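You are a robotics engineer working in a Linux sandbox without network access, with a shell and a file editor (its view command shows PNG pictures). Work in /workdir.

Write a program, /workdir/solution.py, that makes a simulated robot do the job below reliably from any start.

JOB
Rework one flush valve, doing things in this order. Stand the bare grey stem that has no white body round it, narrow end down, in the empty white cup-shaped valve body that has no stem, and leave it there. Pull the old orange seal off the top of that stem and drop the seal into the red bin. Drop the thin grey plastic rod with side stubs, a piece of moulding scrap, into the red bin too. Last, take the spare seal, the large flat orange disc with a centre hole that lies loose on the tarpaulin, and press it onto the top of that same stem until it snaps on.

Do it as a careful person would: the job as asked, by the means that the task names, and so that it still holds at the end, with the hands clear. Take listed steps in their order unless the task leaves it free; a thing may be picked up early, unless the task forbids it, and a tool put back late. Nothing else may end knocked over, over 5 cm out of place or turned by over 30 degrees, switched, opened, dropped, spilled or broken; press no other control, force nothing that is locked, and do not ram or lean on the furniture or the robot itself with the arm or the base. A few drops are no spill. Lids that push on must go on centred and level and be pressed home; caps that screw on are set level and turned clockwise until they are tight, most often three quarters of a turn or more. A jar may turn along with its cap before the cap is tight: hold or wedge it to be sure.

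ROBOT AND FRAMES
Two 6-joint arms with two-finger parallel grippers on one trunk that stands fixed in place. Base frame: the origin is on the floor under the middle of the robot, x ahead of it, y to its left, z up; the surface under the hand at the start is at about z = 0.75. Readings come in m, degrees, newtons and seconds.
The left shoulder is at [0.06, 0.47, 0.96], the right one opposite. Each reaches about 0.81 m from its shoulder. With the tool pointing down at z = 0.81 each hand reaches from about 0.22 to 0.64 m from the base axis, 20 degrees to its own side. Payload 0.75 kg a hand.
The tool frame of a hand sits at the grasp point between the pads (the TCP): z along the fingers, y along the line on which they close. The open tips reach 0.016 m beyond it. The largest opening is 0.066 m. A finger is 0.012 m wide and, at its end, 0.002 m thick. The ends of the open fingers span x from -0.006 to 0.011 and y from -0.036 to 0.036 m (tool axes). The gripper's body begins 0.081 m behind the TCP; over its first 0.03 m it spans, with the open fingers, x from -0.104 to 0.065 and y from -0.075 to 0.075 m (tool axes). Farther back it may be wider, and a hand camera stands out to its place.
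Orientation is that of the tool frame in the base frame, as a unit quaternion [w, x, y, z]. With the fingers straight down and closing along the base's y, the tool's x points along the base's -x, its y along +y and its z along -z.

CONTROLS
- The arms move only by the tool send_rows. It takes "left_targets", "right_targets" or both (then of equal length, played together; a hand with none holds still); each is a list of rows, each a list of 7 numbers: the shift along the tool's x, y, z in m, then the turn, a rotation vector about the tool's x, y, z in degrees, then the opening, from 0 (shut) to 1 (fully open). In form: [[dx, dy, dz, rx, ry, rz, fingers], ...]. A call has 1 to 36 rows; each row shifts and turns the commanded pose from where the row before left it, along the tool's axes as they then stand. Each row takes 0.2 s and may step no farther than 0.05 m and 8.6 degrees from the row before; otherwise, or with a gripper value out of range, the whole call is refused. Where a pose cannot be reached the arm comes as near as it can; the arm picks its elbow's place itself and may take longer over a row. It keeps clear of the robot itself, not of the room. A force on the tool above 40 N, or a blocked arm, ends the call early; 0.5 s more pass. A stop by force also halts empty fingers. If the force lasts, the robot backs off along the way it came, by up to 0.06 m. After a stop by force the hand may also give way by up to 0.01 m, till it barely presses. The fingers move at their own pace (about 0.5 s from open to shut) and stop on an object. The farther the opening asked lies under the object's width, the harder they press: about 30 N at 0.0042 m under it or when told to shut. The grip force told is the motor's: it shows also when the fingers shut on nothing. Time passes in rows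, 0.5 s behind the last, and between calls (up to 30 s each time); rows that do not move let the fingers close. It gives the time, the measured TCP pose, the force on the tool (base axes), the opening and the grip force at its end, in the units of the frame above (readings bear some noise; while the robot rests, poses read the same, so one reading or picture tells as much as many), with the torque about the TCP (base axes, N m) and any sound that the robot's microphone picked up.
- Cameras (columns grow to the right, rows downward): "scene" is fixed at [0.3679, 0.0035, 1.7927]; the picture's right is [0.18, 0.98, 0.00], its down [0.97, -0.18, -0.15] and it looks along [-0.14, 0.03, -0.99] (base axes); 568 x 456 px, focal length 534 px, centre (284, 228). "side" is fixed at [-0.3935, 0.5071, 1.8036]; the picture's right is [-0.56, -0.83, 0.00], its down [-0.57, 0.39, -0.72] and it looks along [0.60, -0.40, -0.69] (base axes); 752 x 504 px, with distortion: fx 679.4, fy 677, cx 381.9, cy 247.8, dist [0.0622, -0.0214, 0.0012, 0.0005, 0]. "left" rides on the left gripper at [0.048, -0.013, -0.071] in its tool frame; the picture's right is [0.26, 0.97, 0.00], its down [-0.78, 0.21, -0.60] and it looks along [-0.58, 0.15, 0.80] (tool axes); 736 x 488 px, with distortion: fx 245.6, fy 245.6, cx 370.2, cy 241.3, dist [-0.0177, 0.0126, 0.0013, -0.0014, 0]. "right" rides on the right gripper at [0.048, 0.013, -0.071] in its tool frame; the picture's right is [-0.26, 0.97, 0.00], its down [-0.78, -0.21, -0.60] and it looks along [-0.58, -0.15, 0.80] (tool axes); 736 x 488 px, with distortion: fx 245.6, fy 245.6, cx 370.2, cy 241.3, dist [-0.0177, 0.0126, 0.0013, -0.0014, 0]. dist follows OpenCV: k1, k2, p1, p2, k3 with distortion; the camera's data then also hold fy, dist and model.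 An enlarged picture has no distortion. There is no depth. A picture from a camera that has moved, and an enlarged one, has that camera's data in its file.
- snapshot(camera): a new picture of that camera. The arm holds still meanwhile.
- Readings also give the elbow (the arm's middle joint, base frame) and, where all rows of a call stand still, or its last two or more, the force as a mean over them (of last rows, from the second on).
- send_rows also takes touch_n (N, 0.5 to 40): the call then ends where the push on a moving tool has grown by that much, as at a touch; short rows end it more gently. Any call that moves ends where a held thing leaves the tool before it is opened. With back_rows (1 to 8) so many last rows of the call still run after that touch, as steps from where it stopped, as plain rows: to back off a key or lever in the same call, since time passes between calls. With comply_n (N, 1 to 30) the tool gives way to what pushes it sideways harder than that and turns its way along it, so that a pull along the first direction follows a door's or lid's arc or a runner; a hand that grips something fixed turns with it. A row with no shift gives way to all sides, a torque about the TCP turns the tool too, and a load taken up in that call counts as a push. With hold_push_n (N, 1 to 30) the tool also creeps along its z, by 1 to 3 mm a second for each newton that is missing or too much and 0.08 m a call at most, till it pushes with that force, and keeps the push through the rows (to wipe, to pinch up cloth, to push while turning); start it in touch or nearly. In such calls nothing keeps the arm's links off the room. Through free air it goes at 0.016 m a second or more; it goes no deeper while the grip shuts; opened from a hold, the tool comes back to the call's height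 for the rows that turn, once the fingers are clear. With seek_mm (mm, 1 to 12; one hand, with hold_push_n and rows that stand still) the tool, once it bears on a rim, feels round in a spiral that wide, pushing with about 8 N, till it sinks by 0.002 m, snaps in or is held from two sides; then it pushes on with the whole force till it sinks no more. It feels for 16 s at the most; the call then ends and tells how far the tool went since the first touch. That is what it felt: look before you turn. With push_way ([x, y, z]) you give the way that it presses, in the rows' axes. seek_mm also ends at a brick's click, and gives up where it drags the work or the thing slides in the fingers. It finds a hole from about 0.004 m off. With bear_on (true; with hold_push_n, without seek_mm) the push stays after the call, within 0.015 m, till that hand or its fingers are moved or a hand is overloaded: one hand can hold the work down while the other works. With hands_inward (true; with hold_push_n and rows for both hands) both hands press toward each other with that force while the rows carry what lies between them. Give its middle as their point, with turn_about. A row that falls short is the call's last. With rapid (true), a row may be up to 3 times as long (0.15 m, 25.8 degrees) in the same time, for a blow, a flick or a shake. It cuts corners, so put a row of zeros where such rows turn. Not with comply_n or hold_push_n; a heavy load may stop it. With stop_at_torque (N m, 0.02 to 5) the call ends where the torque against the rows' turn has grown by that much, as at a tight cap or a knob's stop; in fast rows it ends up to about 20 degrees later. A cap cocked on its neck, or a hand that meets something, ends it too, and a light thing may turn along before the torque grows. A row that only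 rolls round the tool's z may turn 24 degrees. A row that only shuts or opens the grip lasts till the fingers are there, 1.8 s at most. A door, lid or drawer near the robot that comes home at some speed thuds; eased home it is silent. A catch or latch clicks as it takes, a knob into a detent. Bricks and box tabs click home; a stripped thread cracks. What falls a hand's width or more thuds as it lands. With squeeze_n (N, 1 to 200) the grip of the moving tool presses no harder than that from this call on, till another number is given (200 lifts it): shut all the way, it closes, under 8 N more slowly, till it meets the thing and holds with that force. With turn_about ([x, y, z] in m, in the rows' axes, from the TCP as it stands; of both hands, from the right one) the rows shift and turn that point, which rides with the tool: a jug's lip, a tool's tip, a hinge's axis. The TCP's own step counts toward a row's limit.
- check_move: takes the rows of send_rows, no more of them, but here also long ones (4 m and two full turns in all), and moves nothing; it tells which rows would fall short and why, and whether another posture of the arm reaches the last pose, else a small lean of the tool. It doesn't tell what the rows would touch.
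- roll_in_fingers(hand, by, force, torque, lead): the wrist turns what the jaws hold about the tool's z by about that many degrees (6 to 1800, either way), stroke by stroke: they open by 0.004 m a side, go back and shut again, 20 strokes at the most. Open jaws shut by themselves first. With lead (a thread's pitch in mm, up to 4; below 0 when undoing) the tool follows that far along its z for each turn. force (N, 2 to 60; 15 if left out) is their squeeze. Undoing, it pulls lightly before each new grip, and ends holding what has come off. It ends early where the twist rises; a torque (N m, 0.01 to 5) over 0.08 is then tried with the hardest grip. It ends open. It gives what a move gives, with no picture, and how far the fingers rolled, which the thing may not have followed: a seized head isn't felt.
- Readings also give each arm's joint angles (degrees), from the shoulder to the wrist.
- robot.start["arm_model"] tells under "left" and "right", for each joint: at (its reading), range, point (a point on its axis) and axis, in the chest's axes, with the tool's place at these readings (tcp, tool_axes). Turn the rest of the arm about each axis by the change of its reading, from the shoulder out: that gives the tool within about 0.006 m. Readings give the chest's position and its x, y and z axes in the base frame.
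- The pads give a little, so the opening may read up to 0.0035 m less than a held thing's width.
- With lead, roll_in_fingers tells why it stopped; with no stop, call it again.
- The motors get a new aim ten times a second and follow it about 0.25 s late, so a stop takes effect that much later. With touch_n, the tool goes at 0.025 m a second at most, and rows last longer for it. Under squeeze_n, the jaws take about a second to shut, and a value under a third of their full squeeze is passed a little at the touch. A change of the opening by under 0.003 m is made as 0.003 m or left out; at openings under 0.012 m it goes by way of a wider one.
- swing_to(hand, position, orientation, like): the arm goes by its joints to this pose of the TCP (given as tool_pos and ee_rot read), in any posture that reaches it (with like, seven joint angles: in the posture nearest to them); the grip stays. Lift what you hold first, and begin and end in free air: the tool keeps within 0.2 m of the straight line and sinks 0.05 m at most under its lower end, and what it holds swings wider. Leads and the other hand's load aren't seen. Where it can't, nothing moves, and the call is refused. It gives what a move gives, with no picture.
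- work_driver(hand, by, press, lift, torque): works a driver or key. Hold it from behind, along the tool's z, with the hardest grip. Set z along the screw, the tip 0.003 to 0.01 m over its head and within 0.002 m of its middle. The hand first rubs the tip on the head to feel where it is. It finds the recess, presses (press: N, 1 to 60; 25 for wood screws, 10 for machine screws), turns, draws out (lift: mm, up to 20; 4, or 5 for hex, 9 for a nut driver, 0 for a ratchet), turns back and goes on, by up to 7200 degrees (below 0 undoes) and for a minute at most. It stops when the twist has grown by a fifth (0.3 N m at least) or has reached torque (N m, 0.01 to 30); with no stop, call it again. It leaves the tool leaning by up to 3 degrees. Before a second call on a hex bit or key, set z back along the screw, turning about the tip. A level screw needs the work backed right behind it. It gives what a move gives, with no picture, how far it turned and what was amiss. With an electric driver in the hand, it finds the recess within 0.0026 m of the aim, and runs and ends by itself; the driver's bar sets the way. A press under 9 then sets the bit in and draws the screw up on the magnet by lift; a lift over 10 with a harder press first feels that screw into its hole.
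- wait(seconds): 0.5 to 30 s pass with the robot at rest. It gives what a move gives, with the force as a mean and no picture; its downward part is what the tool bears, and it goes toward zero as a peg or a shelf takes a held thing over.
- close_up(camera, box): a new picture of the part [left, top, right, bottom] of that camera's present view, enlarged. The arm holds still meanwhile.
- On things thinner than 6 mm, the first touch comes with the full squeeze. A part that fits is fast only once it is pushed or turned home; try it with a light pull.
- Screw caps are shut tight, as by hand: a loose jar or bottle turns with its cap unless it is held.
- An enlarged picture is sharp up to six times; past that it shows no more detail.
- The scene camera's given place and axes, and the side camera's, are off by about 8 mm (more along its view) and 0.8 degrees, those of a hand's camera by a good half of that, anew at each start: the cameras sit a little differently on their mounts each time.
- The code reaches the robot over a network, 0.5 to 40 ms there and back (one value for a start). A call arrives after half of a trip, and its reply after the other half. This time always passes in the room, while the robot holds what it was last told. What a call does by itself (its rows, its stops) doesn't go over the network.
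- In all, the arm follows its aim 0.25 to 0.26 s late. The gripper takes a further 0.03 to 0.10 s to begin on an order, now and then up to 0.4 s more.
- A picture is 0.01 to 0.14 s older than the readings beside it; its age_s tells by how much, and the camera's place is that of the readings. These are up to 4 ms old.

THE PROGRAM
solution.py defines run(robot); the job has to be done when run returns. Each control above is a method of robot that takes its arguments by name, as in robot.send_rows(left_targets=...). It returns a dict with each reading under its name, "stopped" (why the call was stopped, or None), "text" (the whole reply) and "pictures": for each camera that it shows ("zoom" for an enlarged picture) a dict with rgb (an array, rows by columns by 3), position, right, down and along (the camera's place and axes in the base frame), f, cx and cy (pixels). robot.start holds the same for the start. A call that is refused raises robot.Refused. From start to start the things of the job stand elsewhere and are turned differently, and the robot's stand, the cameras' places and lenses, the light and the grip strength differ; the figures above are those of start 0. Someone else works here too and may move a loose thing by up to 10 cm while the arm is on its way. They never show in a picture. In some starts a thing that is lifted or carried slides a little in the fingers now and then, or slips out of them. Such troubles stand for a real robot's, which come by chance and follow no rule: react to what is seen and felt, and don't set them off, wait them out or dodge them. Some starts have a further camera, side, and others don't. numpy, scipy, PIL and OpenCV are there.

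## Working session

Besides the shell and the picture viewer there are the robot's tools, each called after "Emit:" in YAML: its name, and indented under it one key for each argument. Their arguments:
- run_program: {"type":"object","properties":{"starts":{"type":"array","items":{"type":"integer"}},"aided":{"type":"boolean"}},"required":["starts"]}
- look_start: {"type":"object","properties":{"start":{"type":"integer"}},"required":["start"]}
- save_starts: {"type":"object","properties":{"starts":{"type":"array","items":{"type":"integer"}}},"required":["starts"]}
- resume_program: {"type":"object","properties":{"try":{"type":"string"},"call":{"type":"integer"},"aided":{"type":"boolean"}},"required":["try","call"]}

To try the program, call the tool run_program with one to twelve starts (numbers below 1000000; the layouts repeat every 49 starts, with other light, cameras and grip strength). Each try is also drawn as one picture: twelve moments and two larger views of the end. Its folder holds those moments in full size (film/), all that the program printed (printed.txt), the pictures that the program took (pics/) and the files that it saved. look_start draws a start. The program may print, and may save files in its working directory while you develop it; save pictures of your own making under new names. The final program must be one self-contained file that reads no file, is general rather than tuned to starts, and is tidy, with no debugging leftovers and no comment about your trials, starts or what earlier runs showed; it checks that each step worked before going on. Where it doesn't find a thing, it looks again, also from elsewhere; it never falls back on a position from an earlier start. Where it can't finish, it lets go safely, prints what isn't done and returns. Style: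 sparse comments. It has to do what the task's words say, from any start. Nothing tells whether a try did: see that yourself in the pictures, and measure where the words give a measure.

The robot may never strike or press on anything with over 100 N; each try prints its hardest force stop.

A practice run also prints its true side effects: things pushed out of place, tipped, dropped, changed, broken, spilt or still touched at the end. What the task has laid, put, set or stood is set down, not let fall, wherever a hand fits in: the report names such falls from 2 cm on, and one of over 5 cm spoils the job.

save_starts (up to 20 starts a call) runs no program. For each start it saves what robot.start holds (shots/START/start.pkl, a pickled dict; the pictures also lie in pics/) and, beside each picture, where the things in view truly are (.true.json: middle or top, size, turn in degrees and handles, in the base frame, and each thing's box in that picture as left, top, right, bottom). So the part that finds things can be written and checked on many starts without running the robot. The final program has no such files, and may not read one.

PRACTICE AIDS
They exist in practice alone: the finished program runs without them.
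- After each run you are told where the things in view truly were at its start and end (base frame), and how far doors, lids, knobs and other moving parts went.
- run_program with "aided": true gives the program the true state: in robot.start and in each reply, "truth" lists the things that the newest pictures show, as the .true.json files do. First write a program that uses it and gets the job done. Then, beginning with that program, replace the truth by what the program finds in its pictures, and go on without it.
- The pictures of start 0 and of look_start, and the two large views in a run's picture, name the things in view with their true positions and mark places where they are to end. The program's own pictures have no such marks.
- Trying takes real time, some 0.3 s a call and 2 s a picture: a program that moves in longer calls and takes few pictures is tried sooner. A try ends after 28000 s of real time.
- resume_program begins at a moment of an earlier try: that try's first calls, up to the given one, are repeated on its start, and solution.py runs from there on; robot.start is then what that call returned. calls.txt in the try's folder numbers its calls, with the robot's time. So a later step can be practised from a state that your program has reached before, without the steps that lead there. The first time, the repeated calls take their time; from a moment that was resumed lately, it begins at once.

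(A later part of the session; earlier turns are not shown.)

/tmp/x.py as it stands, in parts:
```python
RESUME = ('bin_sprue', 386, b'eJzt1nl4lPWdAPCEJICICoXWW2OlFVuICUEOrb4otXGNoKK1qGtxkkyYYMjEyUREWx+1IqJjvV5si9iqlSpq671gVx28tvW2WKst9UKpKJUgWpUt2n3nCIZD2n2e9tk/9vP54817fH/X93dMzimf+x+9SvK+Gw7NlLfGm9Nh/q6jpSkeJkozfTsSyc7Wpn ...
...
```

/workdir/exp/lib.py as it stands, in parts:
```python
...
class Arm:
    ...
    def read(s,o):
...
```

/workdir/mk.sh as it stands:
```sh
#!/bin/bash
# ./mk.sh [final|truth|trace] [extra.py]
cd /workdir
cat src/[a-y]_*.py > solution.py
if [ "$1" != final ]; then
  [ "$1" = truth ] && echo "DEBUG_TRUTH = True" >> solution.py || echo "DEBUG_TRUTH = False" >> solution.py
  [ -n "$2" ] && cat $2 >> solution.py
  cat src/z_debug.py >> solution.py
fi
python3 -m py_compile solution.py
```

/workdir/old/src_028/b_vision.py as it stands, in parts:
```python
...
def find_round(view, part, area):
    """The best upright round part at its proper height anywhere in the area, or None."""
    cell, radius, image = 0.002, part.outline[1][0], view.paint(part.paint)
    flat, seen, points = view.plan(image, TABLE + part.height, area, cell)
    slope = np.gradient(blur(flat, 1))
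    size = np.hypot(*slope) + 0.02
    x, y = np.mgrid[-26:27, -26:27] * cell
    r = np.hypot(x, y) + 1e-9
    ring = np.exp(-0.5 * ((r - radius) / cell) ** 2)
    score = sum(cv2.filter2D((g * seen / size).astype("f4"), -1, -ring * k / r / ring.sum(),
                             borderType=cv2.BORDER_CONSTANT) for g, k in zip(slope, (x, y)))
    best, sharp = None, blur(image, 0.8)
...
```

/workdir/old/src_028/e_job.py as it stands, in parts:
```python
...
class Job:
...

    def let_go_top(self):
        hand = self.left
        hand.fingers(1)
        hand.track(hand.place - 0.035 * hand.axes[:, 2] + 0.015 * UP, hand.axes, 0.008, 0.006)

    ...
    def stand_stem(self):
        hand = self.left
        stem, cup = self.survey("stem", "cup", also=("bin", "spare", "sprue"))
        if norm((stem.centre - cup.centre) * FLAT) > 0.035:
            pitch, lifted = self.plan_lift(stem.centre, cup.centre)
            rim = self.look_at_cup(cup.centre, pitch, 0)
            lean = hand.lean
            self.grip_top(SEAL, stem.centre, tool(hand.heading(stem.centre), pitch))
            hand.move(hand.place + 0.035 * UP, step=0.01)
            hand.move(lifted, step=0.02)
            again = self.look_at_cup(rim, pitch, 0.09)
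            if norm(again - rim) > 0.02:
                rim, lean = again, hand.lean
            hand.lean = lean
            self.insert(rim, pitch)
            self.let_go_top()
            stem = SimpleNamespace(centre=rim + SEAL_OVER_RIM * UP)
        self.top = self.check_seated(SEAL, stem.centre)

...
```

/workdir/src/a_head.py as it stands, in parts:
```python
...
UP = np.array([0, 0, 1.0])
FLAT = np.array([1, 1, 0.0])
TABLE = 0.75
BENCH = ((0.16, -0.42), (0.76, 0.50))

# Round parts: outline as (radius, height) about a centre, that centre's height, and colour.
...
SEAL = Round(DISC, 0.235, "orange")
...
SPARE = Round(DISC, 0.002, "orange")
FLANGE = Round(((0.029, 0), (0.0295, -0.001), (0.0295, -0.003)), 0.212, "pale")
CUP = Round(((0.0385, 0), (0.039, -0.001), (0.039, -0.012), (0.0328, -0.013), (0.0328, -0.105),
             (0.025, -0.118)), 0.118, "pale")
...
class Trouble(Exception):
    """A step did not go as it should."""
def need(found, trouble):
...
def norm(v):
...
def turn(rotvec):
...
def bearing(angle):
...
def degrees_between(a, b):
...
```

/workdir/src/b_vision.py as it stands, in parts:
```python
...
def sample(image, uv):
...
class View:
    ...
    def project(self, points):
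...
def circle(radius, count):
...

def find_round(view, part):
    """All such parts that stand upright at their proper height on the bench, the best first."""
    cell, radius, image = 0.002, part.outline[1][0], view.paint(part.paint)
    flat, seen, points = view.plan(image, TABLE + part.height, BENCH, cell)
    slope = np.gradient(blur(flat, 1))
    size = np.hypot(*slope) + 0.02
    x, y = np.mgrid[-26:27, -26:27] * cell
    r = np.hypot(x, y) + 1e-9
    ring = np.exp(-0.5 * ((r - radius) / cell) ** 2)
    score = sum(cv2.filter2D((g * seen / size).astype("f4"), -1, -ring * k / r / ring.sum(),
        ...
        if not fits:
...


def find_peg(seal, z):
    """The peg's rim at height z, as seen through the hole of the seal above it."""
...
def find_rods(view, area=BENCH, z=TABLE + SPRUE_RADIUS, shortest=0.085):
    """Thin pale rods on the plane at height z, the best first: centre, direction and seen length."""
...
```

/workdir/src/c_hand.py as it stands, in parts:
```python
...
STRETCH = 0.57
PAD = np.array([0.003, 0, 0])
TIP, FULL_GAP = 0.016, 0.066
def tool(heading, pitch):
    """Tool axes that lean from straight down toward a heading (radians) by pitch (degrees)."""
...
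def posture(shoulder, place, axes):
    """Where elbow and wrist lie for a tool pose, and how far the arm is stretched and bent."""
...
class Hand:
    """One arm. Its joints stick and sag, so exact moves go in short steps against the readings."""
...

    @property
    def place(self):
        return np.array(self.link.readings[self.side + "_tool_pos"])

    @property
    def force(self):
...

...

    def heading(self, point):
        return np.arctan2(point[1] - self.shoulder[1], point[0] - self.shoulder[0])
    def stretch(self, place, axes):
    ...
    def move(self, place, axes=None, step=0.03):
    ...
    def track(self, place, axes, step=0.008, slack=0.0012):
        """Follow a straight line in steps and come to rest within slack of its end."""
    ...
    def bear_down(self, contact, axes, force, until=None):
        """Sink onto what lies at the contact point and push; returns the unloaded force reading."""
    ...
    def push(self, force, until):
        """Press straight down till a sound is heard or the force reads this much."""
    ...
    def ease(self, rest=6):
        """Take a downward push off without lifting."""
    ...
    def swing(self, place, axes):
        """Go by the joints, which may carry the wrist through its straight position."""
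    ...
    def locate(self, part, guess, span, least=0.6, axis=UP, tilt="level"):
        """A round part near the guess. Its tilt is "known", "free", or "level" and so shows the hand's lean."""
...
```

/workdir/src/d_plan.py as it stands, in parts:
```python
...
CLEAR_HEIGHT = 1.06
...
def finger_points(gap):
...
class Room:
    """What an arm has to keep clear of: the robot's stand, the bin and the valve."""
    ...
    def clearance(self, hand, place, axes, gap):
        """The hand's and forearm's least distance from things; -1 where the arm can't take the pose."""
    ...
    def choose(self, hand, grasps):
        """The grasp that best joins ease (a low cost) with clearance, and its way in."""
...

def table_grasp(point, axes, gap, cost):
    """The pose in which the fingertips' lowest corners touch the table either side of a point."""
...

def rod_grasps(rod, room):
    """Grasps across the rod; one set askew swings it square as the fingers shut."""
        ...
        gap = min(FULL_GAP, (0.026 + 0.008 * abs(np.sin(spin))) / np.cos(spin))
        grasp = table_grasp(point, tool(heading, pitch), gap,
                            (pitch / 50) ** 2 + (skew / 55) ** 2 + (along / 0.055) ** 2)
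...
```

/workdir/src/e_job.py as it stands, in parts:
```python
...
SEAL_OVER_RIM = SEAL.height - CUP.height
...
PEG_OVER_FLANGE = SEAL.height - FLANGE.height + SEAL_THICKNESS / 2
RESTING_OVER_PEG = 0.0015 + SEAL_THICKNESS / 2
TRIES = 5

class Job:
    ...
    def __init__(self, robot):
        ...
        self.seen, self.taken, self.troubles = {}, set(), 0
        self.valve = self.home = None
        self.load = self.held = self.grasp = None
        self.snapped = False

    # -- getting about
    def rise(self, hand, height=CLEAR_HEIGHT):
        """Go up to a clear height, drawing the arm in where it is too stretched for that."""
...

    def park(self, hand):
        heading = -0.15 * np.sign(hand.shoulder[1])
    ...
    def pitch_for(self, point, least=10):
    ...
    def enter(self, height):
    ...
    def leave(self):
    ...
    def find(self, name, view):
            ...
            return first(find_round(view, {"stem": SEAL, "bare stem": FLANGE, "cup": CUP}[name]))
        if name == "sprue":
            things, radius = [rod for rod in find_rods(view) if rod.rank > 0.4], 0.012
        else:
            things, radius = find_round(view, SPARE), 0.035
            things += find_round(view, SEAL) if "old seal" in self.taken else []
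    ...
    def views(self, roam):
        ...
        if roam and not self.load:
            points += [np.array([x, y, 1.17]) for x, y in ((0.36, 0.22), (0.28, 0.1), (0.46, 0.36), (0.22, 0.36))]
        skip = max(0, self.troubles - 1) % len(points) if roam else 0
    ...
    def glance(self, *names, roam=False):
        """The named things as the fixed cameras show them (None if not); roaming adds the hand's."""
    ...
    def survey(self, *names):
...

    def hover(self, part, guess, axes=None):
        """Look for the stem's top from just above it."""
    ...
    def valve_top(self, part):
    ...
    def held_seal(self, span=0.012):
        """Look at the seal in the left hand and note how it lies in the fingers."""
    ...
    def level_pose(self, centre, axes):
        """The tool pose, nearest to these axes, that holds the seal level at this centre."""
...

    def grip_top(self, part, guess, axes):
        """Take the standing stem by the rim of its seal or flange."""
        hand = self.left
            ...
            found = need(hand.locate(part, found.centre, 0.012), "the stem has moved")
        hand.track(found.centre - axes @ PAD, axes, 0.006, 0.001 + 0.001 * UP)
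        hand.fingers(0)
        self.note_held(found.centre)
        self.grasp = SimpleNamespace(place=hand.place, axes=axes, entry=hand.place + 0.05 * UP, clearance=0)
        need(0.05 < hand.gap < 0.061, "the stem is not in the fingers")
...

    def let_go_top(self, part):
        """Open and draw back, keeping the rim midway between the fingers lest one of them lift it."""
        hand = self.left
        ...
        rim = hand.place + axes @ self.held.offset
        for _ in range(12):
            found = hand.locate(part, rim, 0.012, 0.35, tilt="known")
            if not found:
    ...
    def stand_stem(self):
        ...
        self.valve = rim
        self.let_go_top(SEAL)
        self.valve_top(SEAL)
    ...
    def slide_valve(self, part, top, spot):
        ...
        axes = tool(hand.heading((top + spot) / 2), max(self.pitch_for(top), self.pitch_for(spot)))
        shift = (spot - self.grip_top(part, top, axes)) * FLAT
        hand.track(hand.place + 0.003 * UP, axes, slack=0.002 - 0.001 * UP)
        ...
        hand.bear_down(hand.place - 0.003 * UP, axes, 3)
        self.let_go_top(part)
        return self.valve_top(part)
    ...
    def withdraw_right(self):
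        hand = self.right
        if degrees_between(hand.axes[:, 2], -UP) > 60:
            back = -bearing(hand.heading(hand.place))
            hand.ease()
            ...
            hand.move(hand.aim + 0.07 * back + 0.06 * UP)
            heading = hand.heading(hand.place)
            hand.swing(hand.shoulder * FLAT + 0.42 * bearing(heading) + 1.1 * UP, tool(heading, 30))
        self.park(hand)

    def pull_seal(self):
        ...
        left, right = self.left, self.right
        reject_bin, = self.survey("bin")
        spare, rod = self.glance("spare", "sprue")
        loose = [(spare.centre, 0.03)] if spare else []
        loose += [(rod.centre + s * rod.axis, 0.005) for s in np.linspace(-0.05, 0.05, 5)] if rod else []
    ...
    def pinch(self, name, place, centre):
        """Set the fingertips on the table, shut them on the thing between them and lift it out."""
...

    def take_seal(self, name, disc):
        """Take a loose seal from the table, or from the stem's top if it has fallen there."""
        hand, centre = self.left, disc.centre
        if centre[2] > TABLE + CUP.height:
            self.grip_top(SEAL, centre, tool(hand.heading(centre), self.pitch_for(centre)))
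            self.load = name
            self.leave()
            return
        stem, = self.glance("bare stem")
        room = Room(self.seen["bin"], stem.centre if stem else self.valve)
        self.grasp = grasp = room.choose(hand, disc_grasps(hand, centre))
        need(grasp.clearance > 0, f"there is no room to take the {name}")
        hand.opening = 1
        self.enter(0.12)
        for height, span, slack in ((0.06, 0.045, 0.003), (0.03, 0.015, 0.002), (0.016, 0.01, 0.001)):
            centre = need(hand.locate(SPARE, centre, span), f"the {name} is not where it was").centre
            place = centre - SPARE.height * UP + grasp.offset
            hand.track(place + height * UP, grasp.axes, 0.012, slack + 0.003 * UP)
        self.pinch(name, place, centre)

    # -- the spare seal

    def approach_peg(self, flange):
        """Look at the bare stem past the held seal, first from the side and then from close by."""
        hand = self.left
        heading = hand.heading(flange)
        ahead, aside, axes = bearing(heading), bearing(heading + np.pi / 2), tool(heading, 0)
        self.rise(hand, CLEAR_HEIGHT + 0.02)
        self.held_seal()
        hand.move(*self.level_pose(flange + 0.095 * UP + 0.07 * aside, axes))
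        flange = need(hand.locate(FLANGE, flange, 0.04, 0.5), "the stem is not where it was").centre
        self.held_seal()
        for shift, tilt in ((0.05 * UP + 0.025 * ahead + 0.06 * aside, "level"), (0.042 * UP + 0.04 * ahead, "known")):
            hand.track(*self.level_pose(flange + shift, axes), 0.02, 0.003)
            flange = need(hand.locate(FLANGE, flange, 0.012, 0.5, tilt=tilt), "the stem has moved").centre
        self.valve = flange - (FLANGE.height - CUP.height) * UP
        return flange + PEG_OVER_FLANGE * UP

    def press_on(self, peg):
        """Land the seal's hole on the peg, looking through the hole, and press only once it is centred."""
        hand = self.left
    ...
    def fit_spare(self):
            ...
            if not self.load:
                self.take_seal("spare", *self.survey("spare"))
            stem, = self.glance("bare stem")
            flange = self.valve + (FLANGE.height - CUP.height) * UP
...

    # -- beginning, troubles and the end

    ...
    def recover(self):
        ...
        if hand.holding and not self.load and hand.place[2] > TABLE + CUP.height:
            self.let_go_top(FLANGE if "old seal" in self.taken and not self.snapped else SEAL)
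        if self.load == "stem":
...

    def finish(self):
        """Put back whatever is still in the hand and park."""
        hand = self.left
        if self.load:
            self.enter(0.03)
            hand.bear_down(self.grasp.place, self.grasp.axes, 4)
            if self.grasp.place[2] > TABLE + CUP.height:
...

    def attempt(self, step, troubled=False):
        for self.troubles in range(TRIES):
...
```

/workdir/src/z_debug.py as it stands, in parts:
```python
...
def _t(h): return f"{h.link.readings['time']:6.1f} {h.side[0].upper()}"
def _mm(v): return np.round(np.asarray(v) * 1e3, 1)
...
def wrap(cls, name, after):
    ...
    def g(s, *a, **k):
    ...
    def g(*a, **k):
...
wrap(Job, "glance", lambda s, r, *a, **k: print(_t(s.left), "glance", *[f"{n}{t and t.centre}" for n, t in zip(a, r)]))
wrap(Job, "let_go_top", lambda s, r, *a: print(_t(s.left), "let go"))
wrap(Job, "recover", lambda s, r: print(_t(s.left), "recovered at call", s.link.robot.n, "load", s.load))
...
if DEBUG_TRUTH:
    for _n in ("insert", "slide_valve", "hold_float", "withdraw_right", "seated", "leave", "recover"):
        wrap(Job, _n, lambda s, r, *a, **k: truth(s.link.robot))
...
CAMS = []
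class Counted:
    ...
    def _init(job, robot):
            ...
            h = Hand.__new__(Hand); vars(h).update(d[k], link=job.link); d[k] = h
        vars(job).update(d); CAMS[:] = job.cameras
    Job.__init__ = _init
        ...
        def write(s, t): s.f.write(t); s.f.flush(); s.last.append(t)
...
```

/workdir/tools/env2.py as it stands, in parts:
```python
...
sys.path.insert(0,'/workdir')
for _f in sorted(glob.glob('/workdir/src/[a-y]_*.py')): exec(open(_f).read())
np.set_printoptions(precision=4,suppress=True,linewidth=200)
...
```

View /workdir/v/g.png

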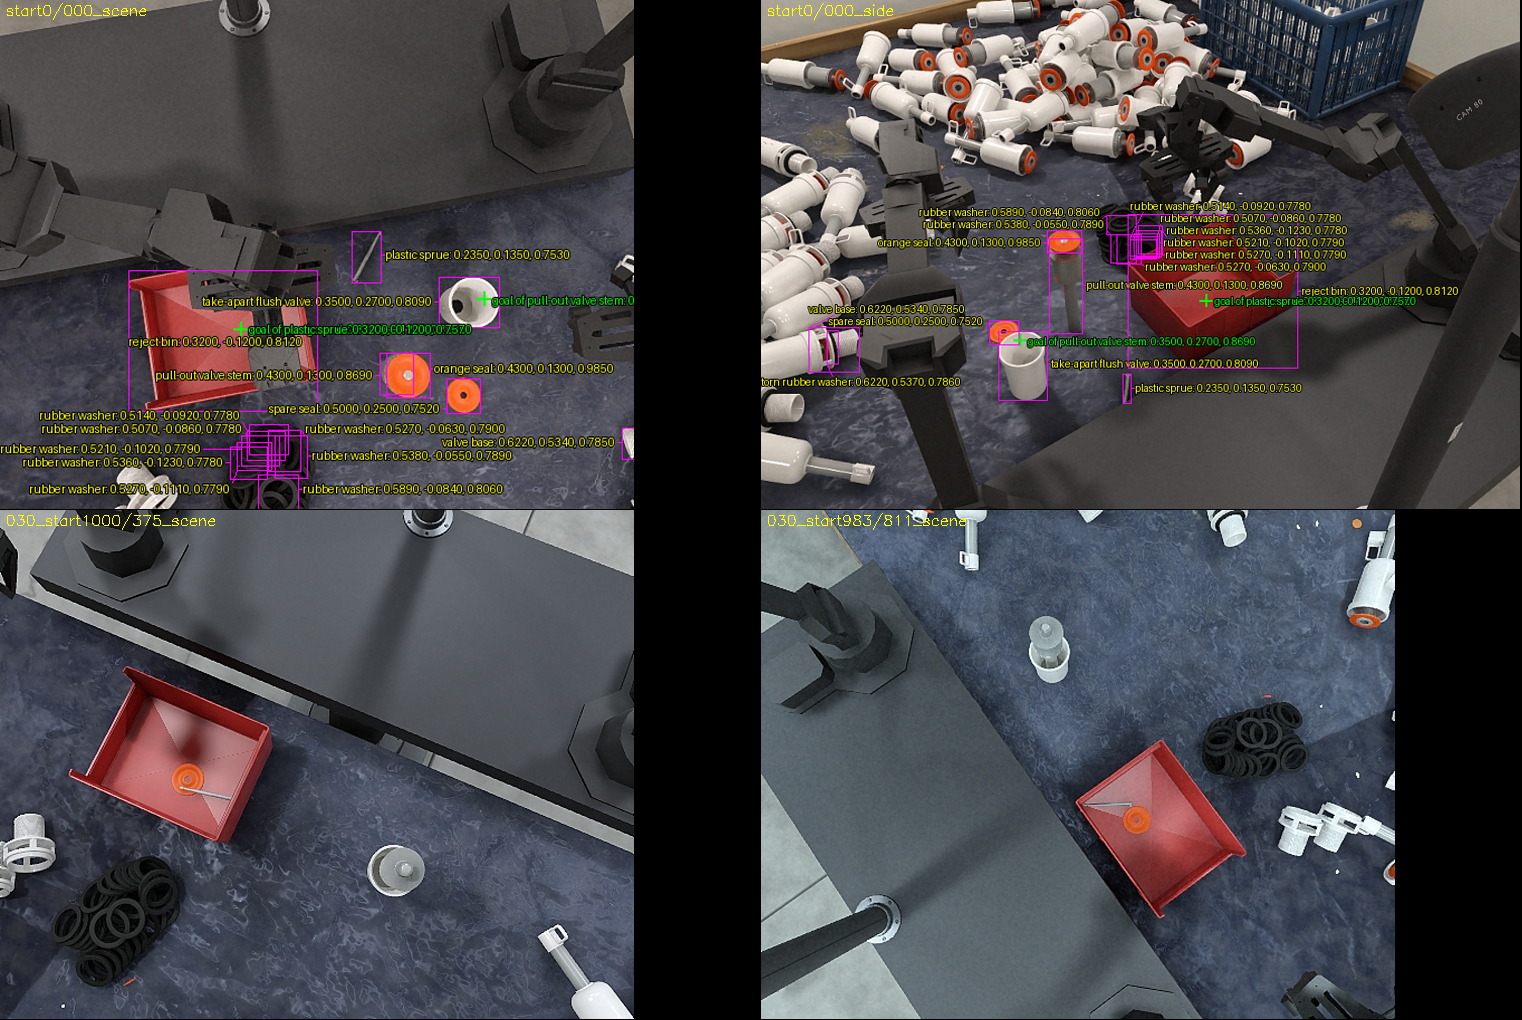

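```bash
cd /workdir && cp -r src old/src_030 && python3 - <<'EOF'
import re
def sub(path, old, new, count=1):
    s=open(path).read()
    assert s.count(old)>=1, (path, old[:60])
    assert count!=1 or s.count(old)==1, (path, old[:60], s.count(old))
    open(path,'w').write(s.replace(old,new))
J='src/e_job.py'
# A: shallow grip for the slides
sub(J,'''    def grip_top(self, part, guess, axes):
        """Take the standing stem by the rim of its seal or flange."""''','''    def grip_top(self, part, guess, axes, shallow=0.0):
        """Take the standing stem by the rim of its seal or flange, that much nearer to the fingertips."""''')
sub(J,"hand.track(found.centre - axes @ PAD, axes, 0.006, 0.001 + 0.001 * UP)","hand.track(found.centre - axes @ (PAD + [0, 0, shallow]), axes, 0.006, 0.001 + 0.001 * UP)")
sub(J,'''    def let_go_top(self, part):
        """Open and draw back, keeping the rim midway between the fingers lest one of them lift it."""''','''    def let_go_top(self):
        """Open and draw back. A rim that lies deep is kept midway, as the back of a pad could lift it."""''')
sub(J,'''        for _ in range(12):
            found = hand.locate(part, rim, 0.012, 0.35, tilt="known")''','''        for _ in range(12 * (self.held.offset[2] < SHALLOW / 2)):
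            found = hand.locate(SEAL, rim, 0.012, 0.35, tilt="known")''')
sub(J,"self.let_go_top(SEAL)","self.let_go_top()",0)
sub(J,"self.let_go_top(part)","self.let_go_top()")
sub(J,'self.let_go_top(FLANGE if "old seal" in self.taken and not self.snapped else SEAL)',"self.let_go_top()")
sub(J,"self.grip_top(part, top, axes)) * FLAT","self.grip_top(part, top, axes, SHALLOW)) * FLAT")
sub(J,"TRIES = 5","SHALLOW = 0.008\nTRIES = 8")
# D
sub(J,'''        self.survey("bin")
        if not self.load:
            piece, = self.survey(name)''','''        if self.troubles or not self.load:
            self.survey("bin")
        if not self.load:
            piece, = self.survey(name)''')
s=open(J).read()
a=s.index("    def take_seal(self, name, disc):"); b=s.index("    # -- beginning, troubles and the end")
s=s[:a]+'''    def take_seal(self, name, disc):
        """Take a loose seal from the table, or from the stem's top if it has fallen there."""
        hand, centre = self.left, disc.centre
        if centre[2] > TABLE + CUP.height:
            self.grip_top(SEAL, centre, tool(hand.heading(centre), self.pitch_for(centre)), SHALLOW)
            self.load = name
            self.leave()
            return
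        self.follow_valve()
        above = self.valve + (SEAL_OVER_RIM + 0.06) * UP
        pitches = [pitch for pitch in range(-25, 36, 5)
                   if pitch > 20 or hand.stretch(above, tool(hand.heading(above), pitch)) < STRETCH]
        self.pick_disc(name, centre, disc_grasps(hand, centre, pitches))

    def pick_disc(self, name, centre, grasps):
        hand = self.left
        self.grasp = grasp = self.room().choose(hand, grasps)
        need(grasp.clearance > 0, f"there is no room to take the {name}")
        hand.opening = 1
        self.enter(0.12)
        for height, span, slack in ((0.06, 0.045, 0.003), (0.03, 0.015, 0.002), (0.016, 0.01, 0.001)):
            centre = need(hand.locate(SPARE, centre, span), f"the {name} is not where it was").centre
            place = centre - SPARE.height * UP + grasp.offset
            hand.track(place + height * UP, grasp.axes, 0.012, slack + 0.003 * UP)
        self.pinch(name, place, centre)

    def put_back(self):
        hand = self.left
        self.enter(0.03)
        hand.bear_down(self.grasp.place, self.grasp.axes, 4)
        if self.grasp.place[2] > TABLE + CUP.height:
            self.let_go_top()
        else:
            hand.ease(0)
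            self.load = None
            hand.fingers(self.grasp.gap / FULL_GAP)
            self.leave()

    # -- the spare seal

    def vantage(self, flange, height, share):
        """The nearest pose at this height from which that share of the flange shows past seal and fingers."""
        hand = self.left
        place, axes = self.level_pose(flange + height * UP, tool(hand.heading(flange), 0))
        view, fingers = hand.view(hand.picture, place, axes), finger_points(hand.gap)
        clear = np.pad(np.ones(view.size[::-1] - 12, "f4"), 6)
        shapes = [fingers[side * fingers[:, 1] > 0] @ axes.T + place for side in (-1, 1)]
        for shape in (*shapes, flange + height * UP + circle(0.03, 24)):
            cv2.fillConvexPoly(clear, cv2.convexHull(view.project(shape).astype("i4")), 0)

        def cost(shift):
            shown = sample(clear, view.project(flange - shift + circle(0.026 + height / 10, 48))).mean()
            return norm(shift) + max(0, share - shown) + 5 * max(0, hand.stretch(place + shift, axes) - STRETCH)

        shifts = [far * bearing(k * np.pi / 18) for far in np.arange(0.02, 0.15, 0.005) for k in range(36)]
        return place + min(shifts, key=cost), axes

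    def approach_peg(self):
        """Look at the bare stem past the held seal, from nearer each time."""
        hand, flange = self.left, self.valve + (FLANGE.height - CUP.height) * UP
        self.rise(hand, CLEAR_HEIGHT + 0.02)
        self.held_seal()
        hand.move(*self.vantage(flange, 0.095, 0.9))
        flange = need(hand.locate(FLANGE, flange, 0.04, 0.5), "the stem is not where it was").centre
        self.held_seal()
        for height, share, tilt in ((0.05, 0.85, "level"), (0.042, 0.62, "known")):
            hand.track(*self.vantage(flange, height, share), 0.02, 0.003)
            flange = need(hand.locate(FLANGE, flange, 0.012, 0.55 * share, tilt=tilt), "the stem has moved").centre
        self.valve = flange - (FLANGE.height - CUP.height) * UP
        return flange + PEG_OVER_FLANGE * UP

    def press_on(self, peg):
        """Land the seal's hole on the peg, looking through the hole, and press only once it is centred."""
        hand = self.left
        axes, drift, refusals = tool(hand.heading(peg), 0), np.zeros(3), 0
        for landing in range(15):
            for gap in (0.006, 0.003)[landing > 0:]:
                above = peg - drift + (RESTING_OVER_PEG + gap) * UP
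                hand.track(*self.level_pose(above, axes), 0.012, 0.0006 + 0.0006 * UP)
                peg = need(find_peg(self.held_seal(0.003), peg[2]), "the peg is not seen under the seal").centre
            place, axes = self.level_pose(peg - drift + RESTING_OVER_PEG * UP, axes)
            free = hand.bear_down(place, axes, 3, until="snap")
            seal = self.held_seal(0.003)
            level = seal.centre[2] - RESTING_OVER_PEG
            peg[2] = max(level, peg[2]) if landing else level
            under = level > peg[2] - SUNK and find_peg(seal, peg[2])
            miss = (seal.centre - under.centre) * FLAT if under else np.zeros(3)
            drift = np.clip(drift + 0.4 * miss, -0.001, 0.001)
            if norm(miss) < 0.0009:
                hand.push(free + 27 + 3 * refusals, "snap")
            hand.ease()
            if "snap" in self.link.heard:
                return
            refusals += self.held_seal(0.003).centre[2] - RESTING_OVER_PEG < peg[2] - SUNK
            self.upside_down = refusals > 1 and self.spare_takes > 1
            need(not self.upside_down, "the spare seal sinks home without snapping, so it is upside down")
        raise Trouble("the spare seal does not snap on")

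    def turn_over(self):
        """Lay the seal down, take it with the hand leaning back, and set it on edge so that it topples."""
        hand, spot, room = self.left, self.spare_place, self.room()

        def on_edge(grasp):
            axes = grasp.axes @ turn([0, np.radians(TOPPLE - LEAN_BACK), 0]).T
            return spot * FLAT + (TABLE + 0.04) * UP - axes @ (PAD + [0, 0, TIP]), axes

        self.grasp = room.choose(hand, disc_grasps(hand, spot, [self.grasp.pitch]))
        self.put_back()
        grasps = [grasp for grasp in disc_grasps(hand, spot, [LEAN_BACK])
                  if room.clearance(hand, *on_edge(grasp), FULL_GAP) > 0.02]
        self.pick_disc("spare", spot, need(grasps, "there is no room to turn the spare seal over"))
        place, axes = on_edge(self.grasp)
        hand.move(place + 0.2 * UP, axes)
        hand.track(place + 0.02 * UP, axes, 0.02, 0.004)
        hand.track(place, axes, 0.006, 0.002)
        self.load = None
        hand.fingers(1)
        hand.track(place + 0.2 * UP, axes, 0.02, 0.02)
        hand.move(self.grasp.entry + 0.02 * UP, self.grasp.axes)

    def fit_spare(self):
        if not self.snapped:
            if self.upside_down and self.load:
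                self.upside_down = False
                self.turn_over()
            if self.load:
                self.follow_valve()
            else:
                spare, = self.survey("spare")
                if "spare" not in self.taken:
                    self.spare_place = spare.centre
                self.take_seal("spare", spare)
                self.spare_takes += 1
            peg = self.approach_peg()
            self.link.heard = ""
            try:
                self.press_on(peg)
            finally:
                if "snap" in self.link.heard:
                    self.snapped, self.load = True, None
            self.let_go_top()
        self.valve_top(SEAL)

'''+s[b:]
a=s.index("    def finish(self):"); b=s.index("    def attempt(self")
s=s[:a]+'''    def finish(self):
        if self.load:
            self.put_back()
        self.park(self.left)

'''+s[b:]
open(J,'w').write(s)
sub(J,'''    def hover(self, part''','''    def follow_valve(self):
        stem, = self.glance("bare stem")
        if stem and norm((stem.centre - self.valve) * FLAT) > 0.035:
            self.valve = stem.centre - (FLANGE.height - CUP.height) * UP

    def room(self):
        return Room(self.seen["bin"], self.valve)

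    def hover(self, part''')
sub(J,"        self.snapped = False\n","        self.spare_place, self.spare_takes = None, 0\n        self.upside_down = self.snapped = False\n")
sub(J,"SHALLOW = 0.008\n","SUNK = 0.002\nSHALLOW = 0.008\nLEAN_BACK, TOPPLE = -35, 70\n")
sub(J,"axes=axes, entry=hand.place + 0.05 * UP, clearance=0)","axes=axes, entry=hand.place + 0.05 * UP, clearance=0, pitch=0)")
sub(J,'''            things, radius = [rod for rod in find_rods(view) if rod.rank > 0.4], 0.012
        else:
            things, radius = find_round(view, SPARE), 0.035''','''            things, radius = [rod for rod in find_rods(view, area) if rod.rank > 0.4], 0.012
        else:
            things, radius = find_round(view, SPARE, area), 0.035''')
sub(J,'''        if name == "sprue":
            things,''','''        area = WIDE_BENCH if name in self.taken else BENCH
        if name == "sprue":
            things,''')
sub(J,"((0.36, 0.22), (0.28, 0.1), (0.46, 0.36), (0.22, 0.36))]","LOOKOUTS]")
sub(J,"TRIES = 8","LOOKOUTS = ((0.36, 0.22), (0.28, 0.1), (0.46, 0.36), (0.22, 0.36), (0.3, 0.55))\nTRIES = 8")
sub('src/a_head.py',"BENCH = ((0.16, -0.42), (0.76, 0.50))","BENCH = ((0.16, -0.42), (0.76, 0.50))\nWIDE_BENCH = ((0.16, -0.42), (0.80, 0.80))")
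sub('src/b_vision.py',"def find_round(view, part):","def find_round(view, part, area=BENCH):")
sub('src/b_vision.py',"TABLE + part.height, BENCH, cell)","TABLE + part.height, area, cell)")
P='src/d_plan.py'
s=open(P).read()
a=s.index("def table_grasp"); b=s.index("def rod_grasps")
s=s[:a]+'''def table_grasp(point, heading, pitch, gap, cost):
    """The pose in which the fingertips' lowest corners touch the table either side of a point."""
    axes, slope = tool(heading, pitch), np.sin(np.radians(pitch))
    offset = 0.002 * abs(slope) * UP - axes @ [PAD[0] + 0.003 * np.clip(10 * slope, -1, 1), 0, TIP]
    return SimpleNamespace(place=point * FLAT + TABLE * UP + offset, offset=offset, axes=axes, pitch=pitch,
                           gap=gap, cost=cost)


def disc_grasps(hand, centre, pitches):
    return [table_grasp(centre, hand.heading(centre) + np.radians(swivel), pitch, FULL_GAP,
                        (pitch / 22) ** 2 + abs(swivel) / 300)
            for swivel in range(-135, 136, 15) for pitch in pitches]


'''+s[b:]
s=s.replace("table_grasp(point, tool(heading, pitch), gap,","table_grasp(point, heading, pitch, gap,")
open(P,'w').write(s)
EOF
./mk.sh final && python3 tools/names.py
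cat > /tmp/t1.py <<'EOF'
exec(open('/workdir/tools/env2.py').read())
print(-tool(0,20)[2,0], np.sin(np.radians(20)))
print((tool(.3,-35)@turn([0,np.radians(105),0]).T-tool(.3,70)).round(3), (tool(.3,-35)@turn([0,np.radians(105),0])-tool(.3,70)).round(3))
EOF
python3 /tmp/t1.py
```

```text
undefined set()
unused {'__init__', 'run'}
attrs? set()
0.34202014332566866 0.3420201433256687
[[ 0. -0.  0.]
 [ 0.  0.  0.]
 [-0.  0.  0.]] [[ 1.059 -0.    -1.512]
 [ 0.327  0.    -0.468]
 [ 1.582  0.     1.108]]
```

```bash
cd /workdir && cat > tools/ed.py <<'EOF'
def sub(path, old, new, count=1):
    s=open(path).read()
    assert s.count(old)>=1, (path, old[:60])
    assert count!=1 or s.count(old)==1, (path, old[:60], s.count(old))
    open(path,'w').write(s.replace(old,new))
def between(path, a, b, new):
    s=open(path).read(); i=s.index(a); j=s.index(b,i)
    open(path,'w').write(s[:i]+new+s[j:])
A,V,H,P,J,Z=['/workdir/src/'+n+'.py' for n in ('a_head','b_vision','c_hand','d_plan','e_job','z_debug')]
EOF
python3 - <<'EOF'
from tools.ed import *
sub(J,"axes = grasp.axes @ turn([0, np.radians(TOPPLE - LEAN_BACK), 0]).T","axes = tool(grasp.heading, TOPPLE)")
sub(P,"offset=offset, axes=axes, pitch=pitch,\n                           gap=gap","offset=offset, axes=axes,\n                           heading=heading, pitch=pitch, gap=gap")
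sub(J,"self.upside_down = refusals > 1 and self.spare_takes > 1","self.upside_down = refusals > 2")
sub(J,"                self.spare_takes += 1\n","")
sub(J,"        self.spare_place, self.spare_takes = None, 0\n","")
sub(J,"self.valve = self.home = None","self.valve = self.home = self.spare_place = None")
EOF
cat > tools/t_plan2.py <<'EOF'
exec(open('/workdir/tools/env2.py').read())
L=Hand.__new__(Hand); L.shoulder=np.array([.06,.47,.96])
seen=set()
for s in range(49):
    T=things(s); S=np.array(T['orange seal']['centre'])
    if tuple(S[:2]) in seen: continue
    seen.add(tuple(S[:2])); C=S+[-.08,.14,-SEAL_OVER_RIM]; P=S+[.07,.12,-.233]
    b=SimpleNamespace(centre=np.array(T['reject bin']['centre'])*FLAT+TABLE*UP,yaw=0)
    room=Room(b,C); above=C+(SEAL_OVER_RIM+.06)*UP
    pitches=[p for p in range(-25,36,5) if p>20 or L.stretch(above,tool(L.heading(above),p))<STRETCH]
    f=lambda g:f'sw{np.degrees(g.heading-L.heading(P)):.0f} p{g.pitch} cl{g.clearance*1e3:.0f} e{np.round((g.entry-g.place)[:2]*100)}'
    h=room.choose(L,disc_grasps(L,P,pitches))
    def on_edge(g):
        axes=tool(g.heading,TOPPLE); return P*FLAT+(TABLE+.04)*UP-axes@(PAD+[0,0,TIP]),axes
    gs=[g for g in disc_grasps(L,P,[LEAN_BACK]) if room.clearance(L,*on_edge(g),FULL_GAP)>.02]
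    print(s,S[:2],pitches[0],f(h),'| flips',[round(np.degrees(g.heading-L.heading(P))) for g in gs], f(room.choose(L,gs)) if gs else '')
    for sw in (-90,-60,60,90):
        print('     ',sw,*[ '%.2f b%.0f t%.0f r%.0f |'%(a.stretch,a.bend,a.twist,a.roll) for a in [posture(L.shoulder,P+.03*UP,tool(L.heading(P)+np.radians(sw),p)) for p in (-35,0,35,70)]]) if len(seen)<3 else None
EOF
python3 tools/t_plan2.py
```

```text
0 [0.43 0.13] -25 sw15 p-5 cl30 e[0. 5.] | flips [-90, -75] sw-90 p-35 cl4 e[0. 0.]
      -90 0.51 b68 t37 r59 | 0.49 b57 t0 r90 | 0.51 b68 t37 r121 | 0.54 b92 t61 r134 |
      -60 0.56 b90 t26 r44 | 0.49 b57 t0 r60 | 0.45 b46 t50 r109 | 0.44 b69 t85 r145 |
      60 0.56 b90 t26 r44 | 0.49 b57 t0 r60 | 0.45 b46 t50 r109 | 0.44 b69 t85 r145 |
      90 0.51 b68 t37 r59 | 0.49 b57 t0 r90 | 0.51 b68 t37 r121 | 0.54 b92 t61 r134 |
3 [0.43 0.08] -25 sw45 p-5 cl31 e[0. 5.] | flips [-90] sw-90 p-35 cl-15 e[-4.  2.]
      -90 0.53 b72 t36 r62 | 0.52 b61 t0 r90 | 0.53 b72 t36 r118 | 0.56 b94 t62 r129 |
      -60 0.58 b96 t26 r47 | 0.52 b61 t0 r60 | 0.47 b48 t48 r105 | 0.47 b69 t85 r141 |
      60 0.58 b96 t26 r47 | 0.52 b61 t0 r60 | 0.47 b48 t48 r105 | 0.47 b69 t85 r141 |
      90 0.53 b72 t36 r62 | 0.52 b61 t0 r90 | 0.53 b72 t36 r118 | 0.56 b94 t62 r129 |
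8 [0.53 0.08] -5 sw-45 p15 cl16 e[-5.  9.] | flips [] 
10 [0.48 0.13] -25 sw75 p-10 cl24 e[-4.  3.] | flips [] 
12 [0.48 0.03] -10 sw-60 p10 cl27 e[ 0. 16.] | flips [-75] sw-75 p-35 cl-1000 e[0. 0.]
32 [0.48 0.08] -20 sw90 p-10 cl27 e[-5.  9.] | flips [] 
```

```bash
cd /workdir && cat > tools/t_plan3.py <<'EOF'
exec(open('/workdir/tools/env2.py').read())
L=Hand.__new__(Hand); L.shoulder=np.array([.06,.47,.96])
seen=set()
for s in range(49):
    T=things(s); S=np.array(T['orange seal']['centre'])
    if tuple(S[:2]) in seen: continue
    seen.add(tuple(S[:2])); C=S+[-.08,.14,-SEAL_OVER_RIM]
    b=SimpleNamespace(centre=np.array(T['reject bin']['centre'])*FLAT+TABLE*UP,yaw=0)
    room=Room(b,C); print(s,C[:2])
    for far in (.14,.18):
      out=''
      for a in (30,60,90,120):
        P=C+far*bearing(np.radians(a))
        f=lambda g:f'{np.degrees(g.heading-L.heading(P)):4.0f}:{g.clearance*1e3:5.0f}'
        gs=disc_grasps(L,P,[TOPPLE])
        for g in gs: g.place=g.place+.04*UP
        out+=f' | a{a} '+f(room.choose(L,disc_grasps(L,P,[LEAN_BACK])))+f(room.choose(L,gs))
      print('  ',far,out)
names={}
for s in range(60):
    for f in glob.glob(f'shots/{s}/pics/*.true.json'):
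        T=json.load(open(f))['things']; S=np.array(things(s)['orange seal']['centre'])+[-.08,.14,0]
        for t in T:
            d=np.array(t['centre'])-S
            if d[1]>0.05 and t['name'] not in('spare seal','plastic sprue'): names.setdefault((t['name'],*np.round(d[:2],2)),[]).append(s)
print({k:len(v) for k,v in names.items()})
EOF
python3 tools/t_plan3.py | sed 's/np.float64//g' | cut -c1-900
```

```text
0 [0.35 0.27]
   0.14  | a30  -15:   35 -90:   78 | a60    0:   44   0:-1000 | a90   15:   31   0:-1000 | a120   60:   38   0:-1000
   0.18  | a30  -30:   34 -75:  110 | a60    0:   64   0:-1000 | a90    0:   65   0:-1000 | a120   15:   45   0:-1000
3 [0.35 0.22]
   0.14  | a30  -15:   33 -75:   73 | a60    0:   38   0:-1000 | a90   30:   37   0:-1000 | a120   75:   43   0:-1000
   0.18  | a30   45:   68 -75:  111 | a60    0:   58   0:-1000 | a90    0:   60   0:-1000 | a120   30:   48   0:-1000
8 [0.45 0.22]
   0.14  | a30   90:   70   0:-1000 | a60   45:   56 -75:   85 | a90   30:   42-105:   82 | a120   60:   36   0:-1000
   0.18  | a30  105:  100   0:-1000 | a60   60:  115 -75:  121 | a90    0:   62   0:-1000 | a120   15:   37   0:-1000
10 [0.4  0.27]
   0.14  | a30   45:   67 -75:   70 | a60    0:   46 -90:   91 | a90   15:   33   0:-1000 | a120   60:   42   0:-1000
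   0.18  | a30   75:  113 -90:  115 | a60    0:   89 -90:  127 | a90    0:   65   0:-1000 | a120   15:   48   0:-1000
12 [0.4  0.17]
   0.14  | a30   75:   83 -90:   82 | a60    0:   34 -75:   89 | a90   30:   33   0:-1000 | a120   75:   39   0:-1000
   0.18  | a30   90:  116   0:-1000 | a60  -15:   65 -75:  125 | a90    0:   55   0:-1000 | a120   30:   41   0:-1000
32 [0.4  0.22]
   0.14  | a30   60:   73 -90:   79 | a60    0:   41 -90:   95 | a90   30:   40   0:-1000 | a120   60:   32   0:-1000
   0.18  | a30   75:  116 -90:  117 | a60    0:   83 -90:  131 | a90    0:   61   0:-1000 | a120   15:   31   0:-1000
{('torn rubber washer', (0.27), (0.27)): 8, ('valve base', (0.27), (0.26)): 8, ('finished flush valve', (0.08), (0.41)): 8, ('valve stem', (0.07), (0.4)): 8}
```

```bash
cd /workdir && python3 - <<'EOF'
from tools.ed import *
between(J,"    def turn_over(self):","    def fit_spare(self):",'''    def turn_over(self):
        """Lay the seal down, take it with the hand leaning back, and set it on edge so that it topples."""
        hand = self.left
        heading = hand.heading(self.valve) + 0.16 / norm((self.valve - hand.shoulder) * FLAT)
        near, far = (hand.shoulder * FLAT + reach * bearing(heading) + (TABLE + SPARE.height) * UP
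                     for reach in (0.36, 0.5))
        self.grasp = self.room().choose(hand, disc_grasps(hand, near, [self.grasp.pitch]))
        self.put_back()
        self.pick_disc("spare", near, [table_grasp(near, heading, -35)])
        on_edge = table_grasp(far, heading, 70)
        hand.swing(on_edge.place + 0.2 * UP, on_edge.axes)
        hand.track(on_edge.place + 0.06 * UP, on_edge.axes, 0.02, 0.004)
        hand.track(on_edge.place + 0.035 * UP, on_edge.axes, 0.006, 0.002)
        self.load = None
        hand.fingers(1)
        self.point_down(hand)

''')
sub(J,'''                spare, = self.survey("spare")
                if "spare" not in self.taken:
                    self.spare_place = spare.centre
                self.take_seal("spare", spare)
''','''                self.take_seal("spare", *self.survey("spare"))
''')
sub(J,"self.valve = self.home = self.spare_place = None","self.valve = self.home = None")
sub(J,"LEAN_BACK, TOPPLE = -35, 70\n","")
sub(P,"def table_grasp(point, heading, pitch, gap, cost):","def table_grasp(point, heading, pitch, gap=FULL_GAP, cost=0):")
sub(P,"offset=offset, axes=axes,\n                           heading=heading, pitch=pitch, gap=gap","offset=offset, axes=axes, pitch=pitch,\n                           gap=gap")
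sub(P,'''np.radians(swivel), pitch, FULL_GAP,
                        (pitch / 22) ** 2 + abs(swivel) / 300)''','''np.radians(swivel), pitch,
                        cost=(pitch / 22) ** 2 + abs(swivel) / 300)''')
sub(J,'''    def park(self, hand):''','''    def point_down(self, hand):
        """Bring a wrist that is bent past straight back to its usual posture."""
        if hand.past_straight:
            heading = hand.heading(hand.place)
            hand.move(hand.aim + max(0, 1.0 - hand.place[2]) * UP)
            hand.swing(hand.shoulder * FLAT + 0.42 * bearing(heading) + 1.1 * UP, tool(heading, 30))

    def park(self, hand):''')
sub(J,'''        if degrees_between(hand.axes[:, 2], -UP) > 60:
            back''','''        if hand.past_straight:
            back''')
sub(J,'''            heading = hand.heading(hand.place)
            hand.swing(hand.shoulder * FLAT + 0.42 * bearing(heading) + 1.1 * UP, tool(heading, 30))
        self.park(hand)''','''            self.point_down(hand)
        self.park(hand)''')
sub(J,'''        hand.ease()
        if hand.holding and not self.load and''','''        hand.ease()
        self.point_down(hand)
        if hand.holding and not self.load and''')
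sub(H,'''    def heading(self, point):''','''    @property
    def past_straight(self):
        return self.link.readings[self.side + "_joint angles"][5] < 5

    def heading(self, point):''')
EOF
grep -h "swing" runs/030_*/trace.txt | cut -c1-150 | head -12; python3 - <<'EOF'
import pickle,zlib,base64
exec(open('/workdir/runs/030_start983/state_call386.txt').read())
from types import SimpleNamespace
d=pickle.loads(zlib.decompress(base64.b64decode(RESUME[2]))); print(RESUME[:2],[k for k in d])
EOF
```

```text
  99.6 R swing [0.3296 0.0359 0.974 ] [61.9, 21.4, 0.0, 113.9, 0.0, -36.5, 0.0]
 149.1 R swing [ 0.2474 -0.0917  1.0807] [65.9, -5.2, 0.0, 96.3, -5.3, 62.1, 2.2]
 135.8 R swing [0.318  0.0422 0.975 ] [63.2, 21.4, 0.0, 113.9, -0.2, -36.7, 0.0]
 183.3 R swing [ 0.2485 -0.0916  1.0814] [63.4, -5.8, 0.0, 97.2, 0.3, 60.6, -0.4]
 124.8 R swing [0.2819 0.0576 0.9763] [67.2, 21.0, 0.0, 114.1, 0.2, -36.5, -0.2]
 174.4 R swing [ 0.2431 -0.0897  1.0798] [63.0, -5.4, 0.0, 96.7, 3.2, 61.6, -1.5]
 139.1 R swing [0.2239 0.0825 0.9752] [73.4, 21.7, 0.0, 113.2, -0.2, -36.4, 0.0]
 188.1 R swing [ 0.1689 -0.0623  1.0797] [76.2, -5.0, 0.0, 96.1, -2.7, 62.4, 1.2]
 163.0 R swing [0.3472 0.0297 0.9757] [60.0, 21.6, 0.0, 113.1, -0.5, -36.0, 0.0]
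 217.4 R swing [ 0.2886 -0.1146  1.0802] [54.5, -6.0, 0.0, 97.8, 6.8, 60.1, -3.3]
 140.7 R swing [0.28   0.0608 0.9732] [67.4, 21.6, 0.0, 113.6, -0.3, -36.4, -0.1]
 187.3 R swing [ 0.2221 -0.0799  1.0807] [67.8, -6.0, 0.0, 97.5, -0.9, 60.3, 0.4]
('bin_sprue', 386) ['left', 'right', 'cameras', 'seen', 'taken', 'troubles', 'valve', 'home', 'load', 'held', 'grasp', 'snapped', 'readings']
```

```bash
cd /workdir && python3 - <<'EOF'
from tools.ed import *
sub(Z,"        vars(job).update(d); CAMS","        job.upside_down = False; vars(job).update(d); CAMS")
sub(Z,'"seated", "leave", "recover"):','"seated", "leave", "recover", "turn_over"):')
sub(Z,'wrap(Job, "let_go_top"','wrap(Job, "vantage", lambda s, r, f, *a: print(_t(s.left), "vantage", _mm(r[0] + r[1] @ s.held.offset - f)))\nwrap(Job, "let_go_top"')
EOF
./mk.sh truth runs/030_start983/state_call386.txt && python3 tools/names.py
```

```text
undefined set()
unused {'__getattr__'}
attrs? set()
```

Emit:
resume_program:
  try: "030_start983"
  call: 386
  aided: true

```text
start 983: the program ran to its end; ended at 920 s after 803 calls; force stops 1, the hardest at 40 N; side effects: spare seal was dropped, not set down; picture: runs/032_start983/film.png
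truly, at the start (base frame, m): pull-out valve stem middle [0.43, 0.08, 0.869], turned -90.0 degrees; take-apart flush valve middle [0.35, 0.22, 0.809], turned -90.0 degrees; orange seal middle [0.43, 0.08, 0.985], turned -90.0 degrees; reject bin middle [0.32, -0.17, 0.812], turned 0.0 degrees; plastic sprue middle [0.252, 0.022, 0.753], turned -112.0 degrees; rubber washer middle [0.527, -0.113, 0.79], turned 25.0 degrees; rubber washer middle [0.507, -0.136, 0.778], turned 122.0 degrees; rubber washer middle [0.538, -0.104, 0.789], turned 144.0 degrees; rubber washer middle [0.514, -0.142, 0.778], turned 87.0 degrees; rubber washer middle [0.521, -0.152, 0.779], turned 82.0 degrees; rubber washer middle [0.527, -0.16, 0.779], turned -179.0 degrees; rubber washer middle [0.536, -0.173, 0.778], turned -121.0 degrees; rubber washer middle [0.589, -0.134, 0.806], turned -51.0 degrees; rubber washer middle [0.562, -0.139, 0.774], turned -118.0 degrees; rubber washer middle [0.548, -0.183, 0.776], turned -64.0 degrees; rubber washer middle [0.562, -0.101, 0.753], turned -99.0 degrees
truly, at the end (base frame, m): pull-out valve stem middle [0.35, 0.222, 0.869], turned -86.0 degrees; take-apart flush valve middle [0.349, 0.222, 0.809], turned -97.0 degrees; orange seal middle [0.304, -0.141, 0.756], turned -108.0 degrees; reject bin middle [0.32, -0.17, 0.812], turned 0.0 degrees; plastic sprue middle [0.274, -0.08, 0.757], turned 146.0 degrees; spare seal middle [0.35, 0.222, 0.985], turned -13.0 degrees; finished flush valve middle [0.428, 0.627, 0.809], turned -170.0 degrees; valve stem middle [0.423, 0.621, 0.807], slid to 0.0015 (shut 0.0, open -0.032); rubber washer middle [0.43, 0.744, 0.87], turned -111.0 degrees; valve base middle [0.433, 0.743, 0.872], turned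 -111.0 degrees; valve base middle [0.482, 0.698, 0.837], turned -170.0 degrees; rubber washer middle [0.48, 0.695, 0.836], turned -170.0 degrees; valve base middle [0.547, -0.347, 0.784], turned 131.0 degrees
truly, parts that move: valve stem slides from 0 (shut) to -32 (open) mm: 1.5 at the start, -7.3 to 1.5 on the way, 1.5 at the end
Trouble: the peg is not seen under the seal.
Trouble: the left arm stopped: stopped in row 1 (left hand): the force on the tool passed its limit at 40 N (the readings are from after the stop); the commanded pose is now the measured one.
Trouble: the spare seal sinks home without snapping, so it is upside down.
Trouble: the left arm stopped: stopped in row 2 (left hand): the held thing left the tool; the commanded pose is now the measured one.
Trouble: the peg is not seen under the seal.
Trouble: the peg is not seen under the seal.
Trouble: the left arm stopped: stopped in row 6 (left hand): the held thing left the tool; the commanded pose is now the measured one.
Done.
Done.
```

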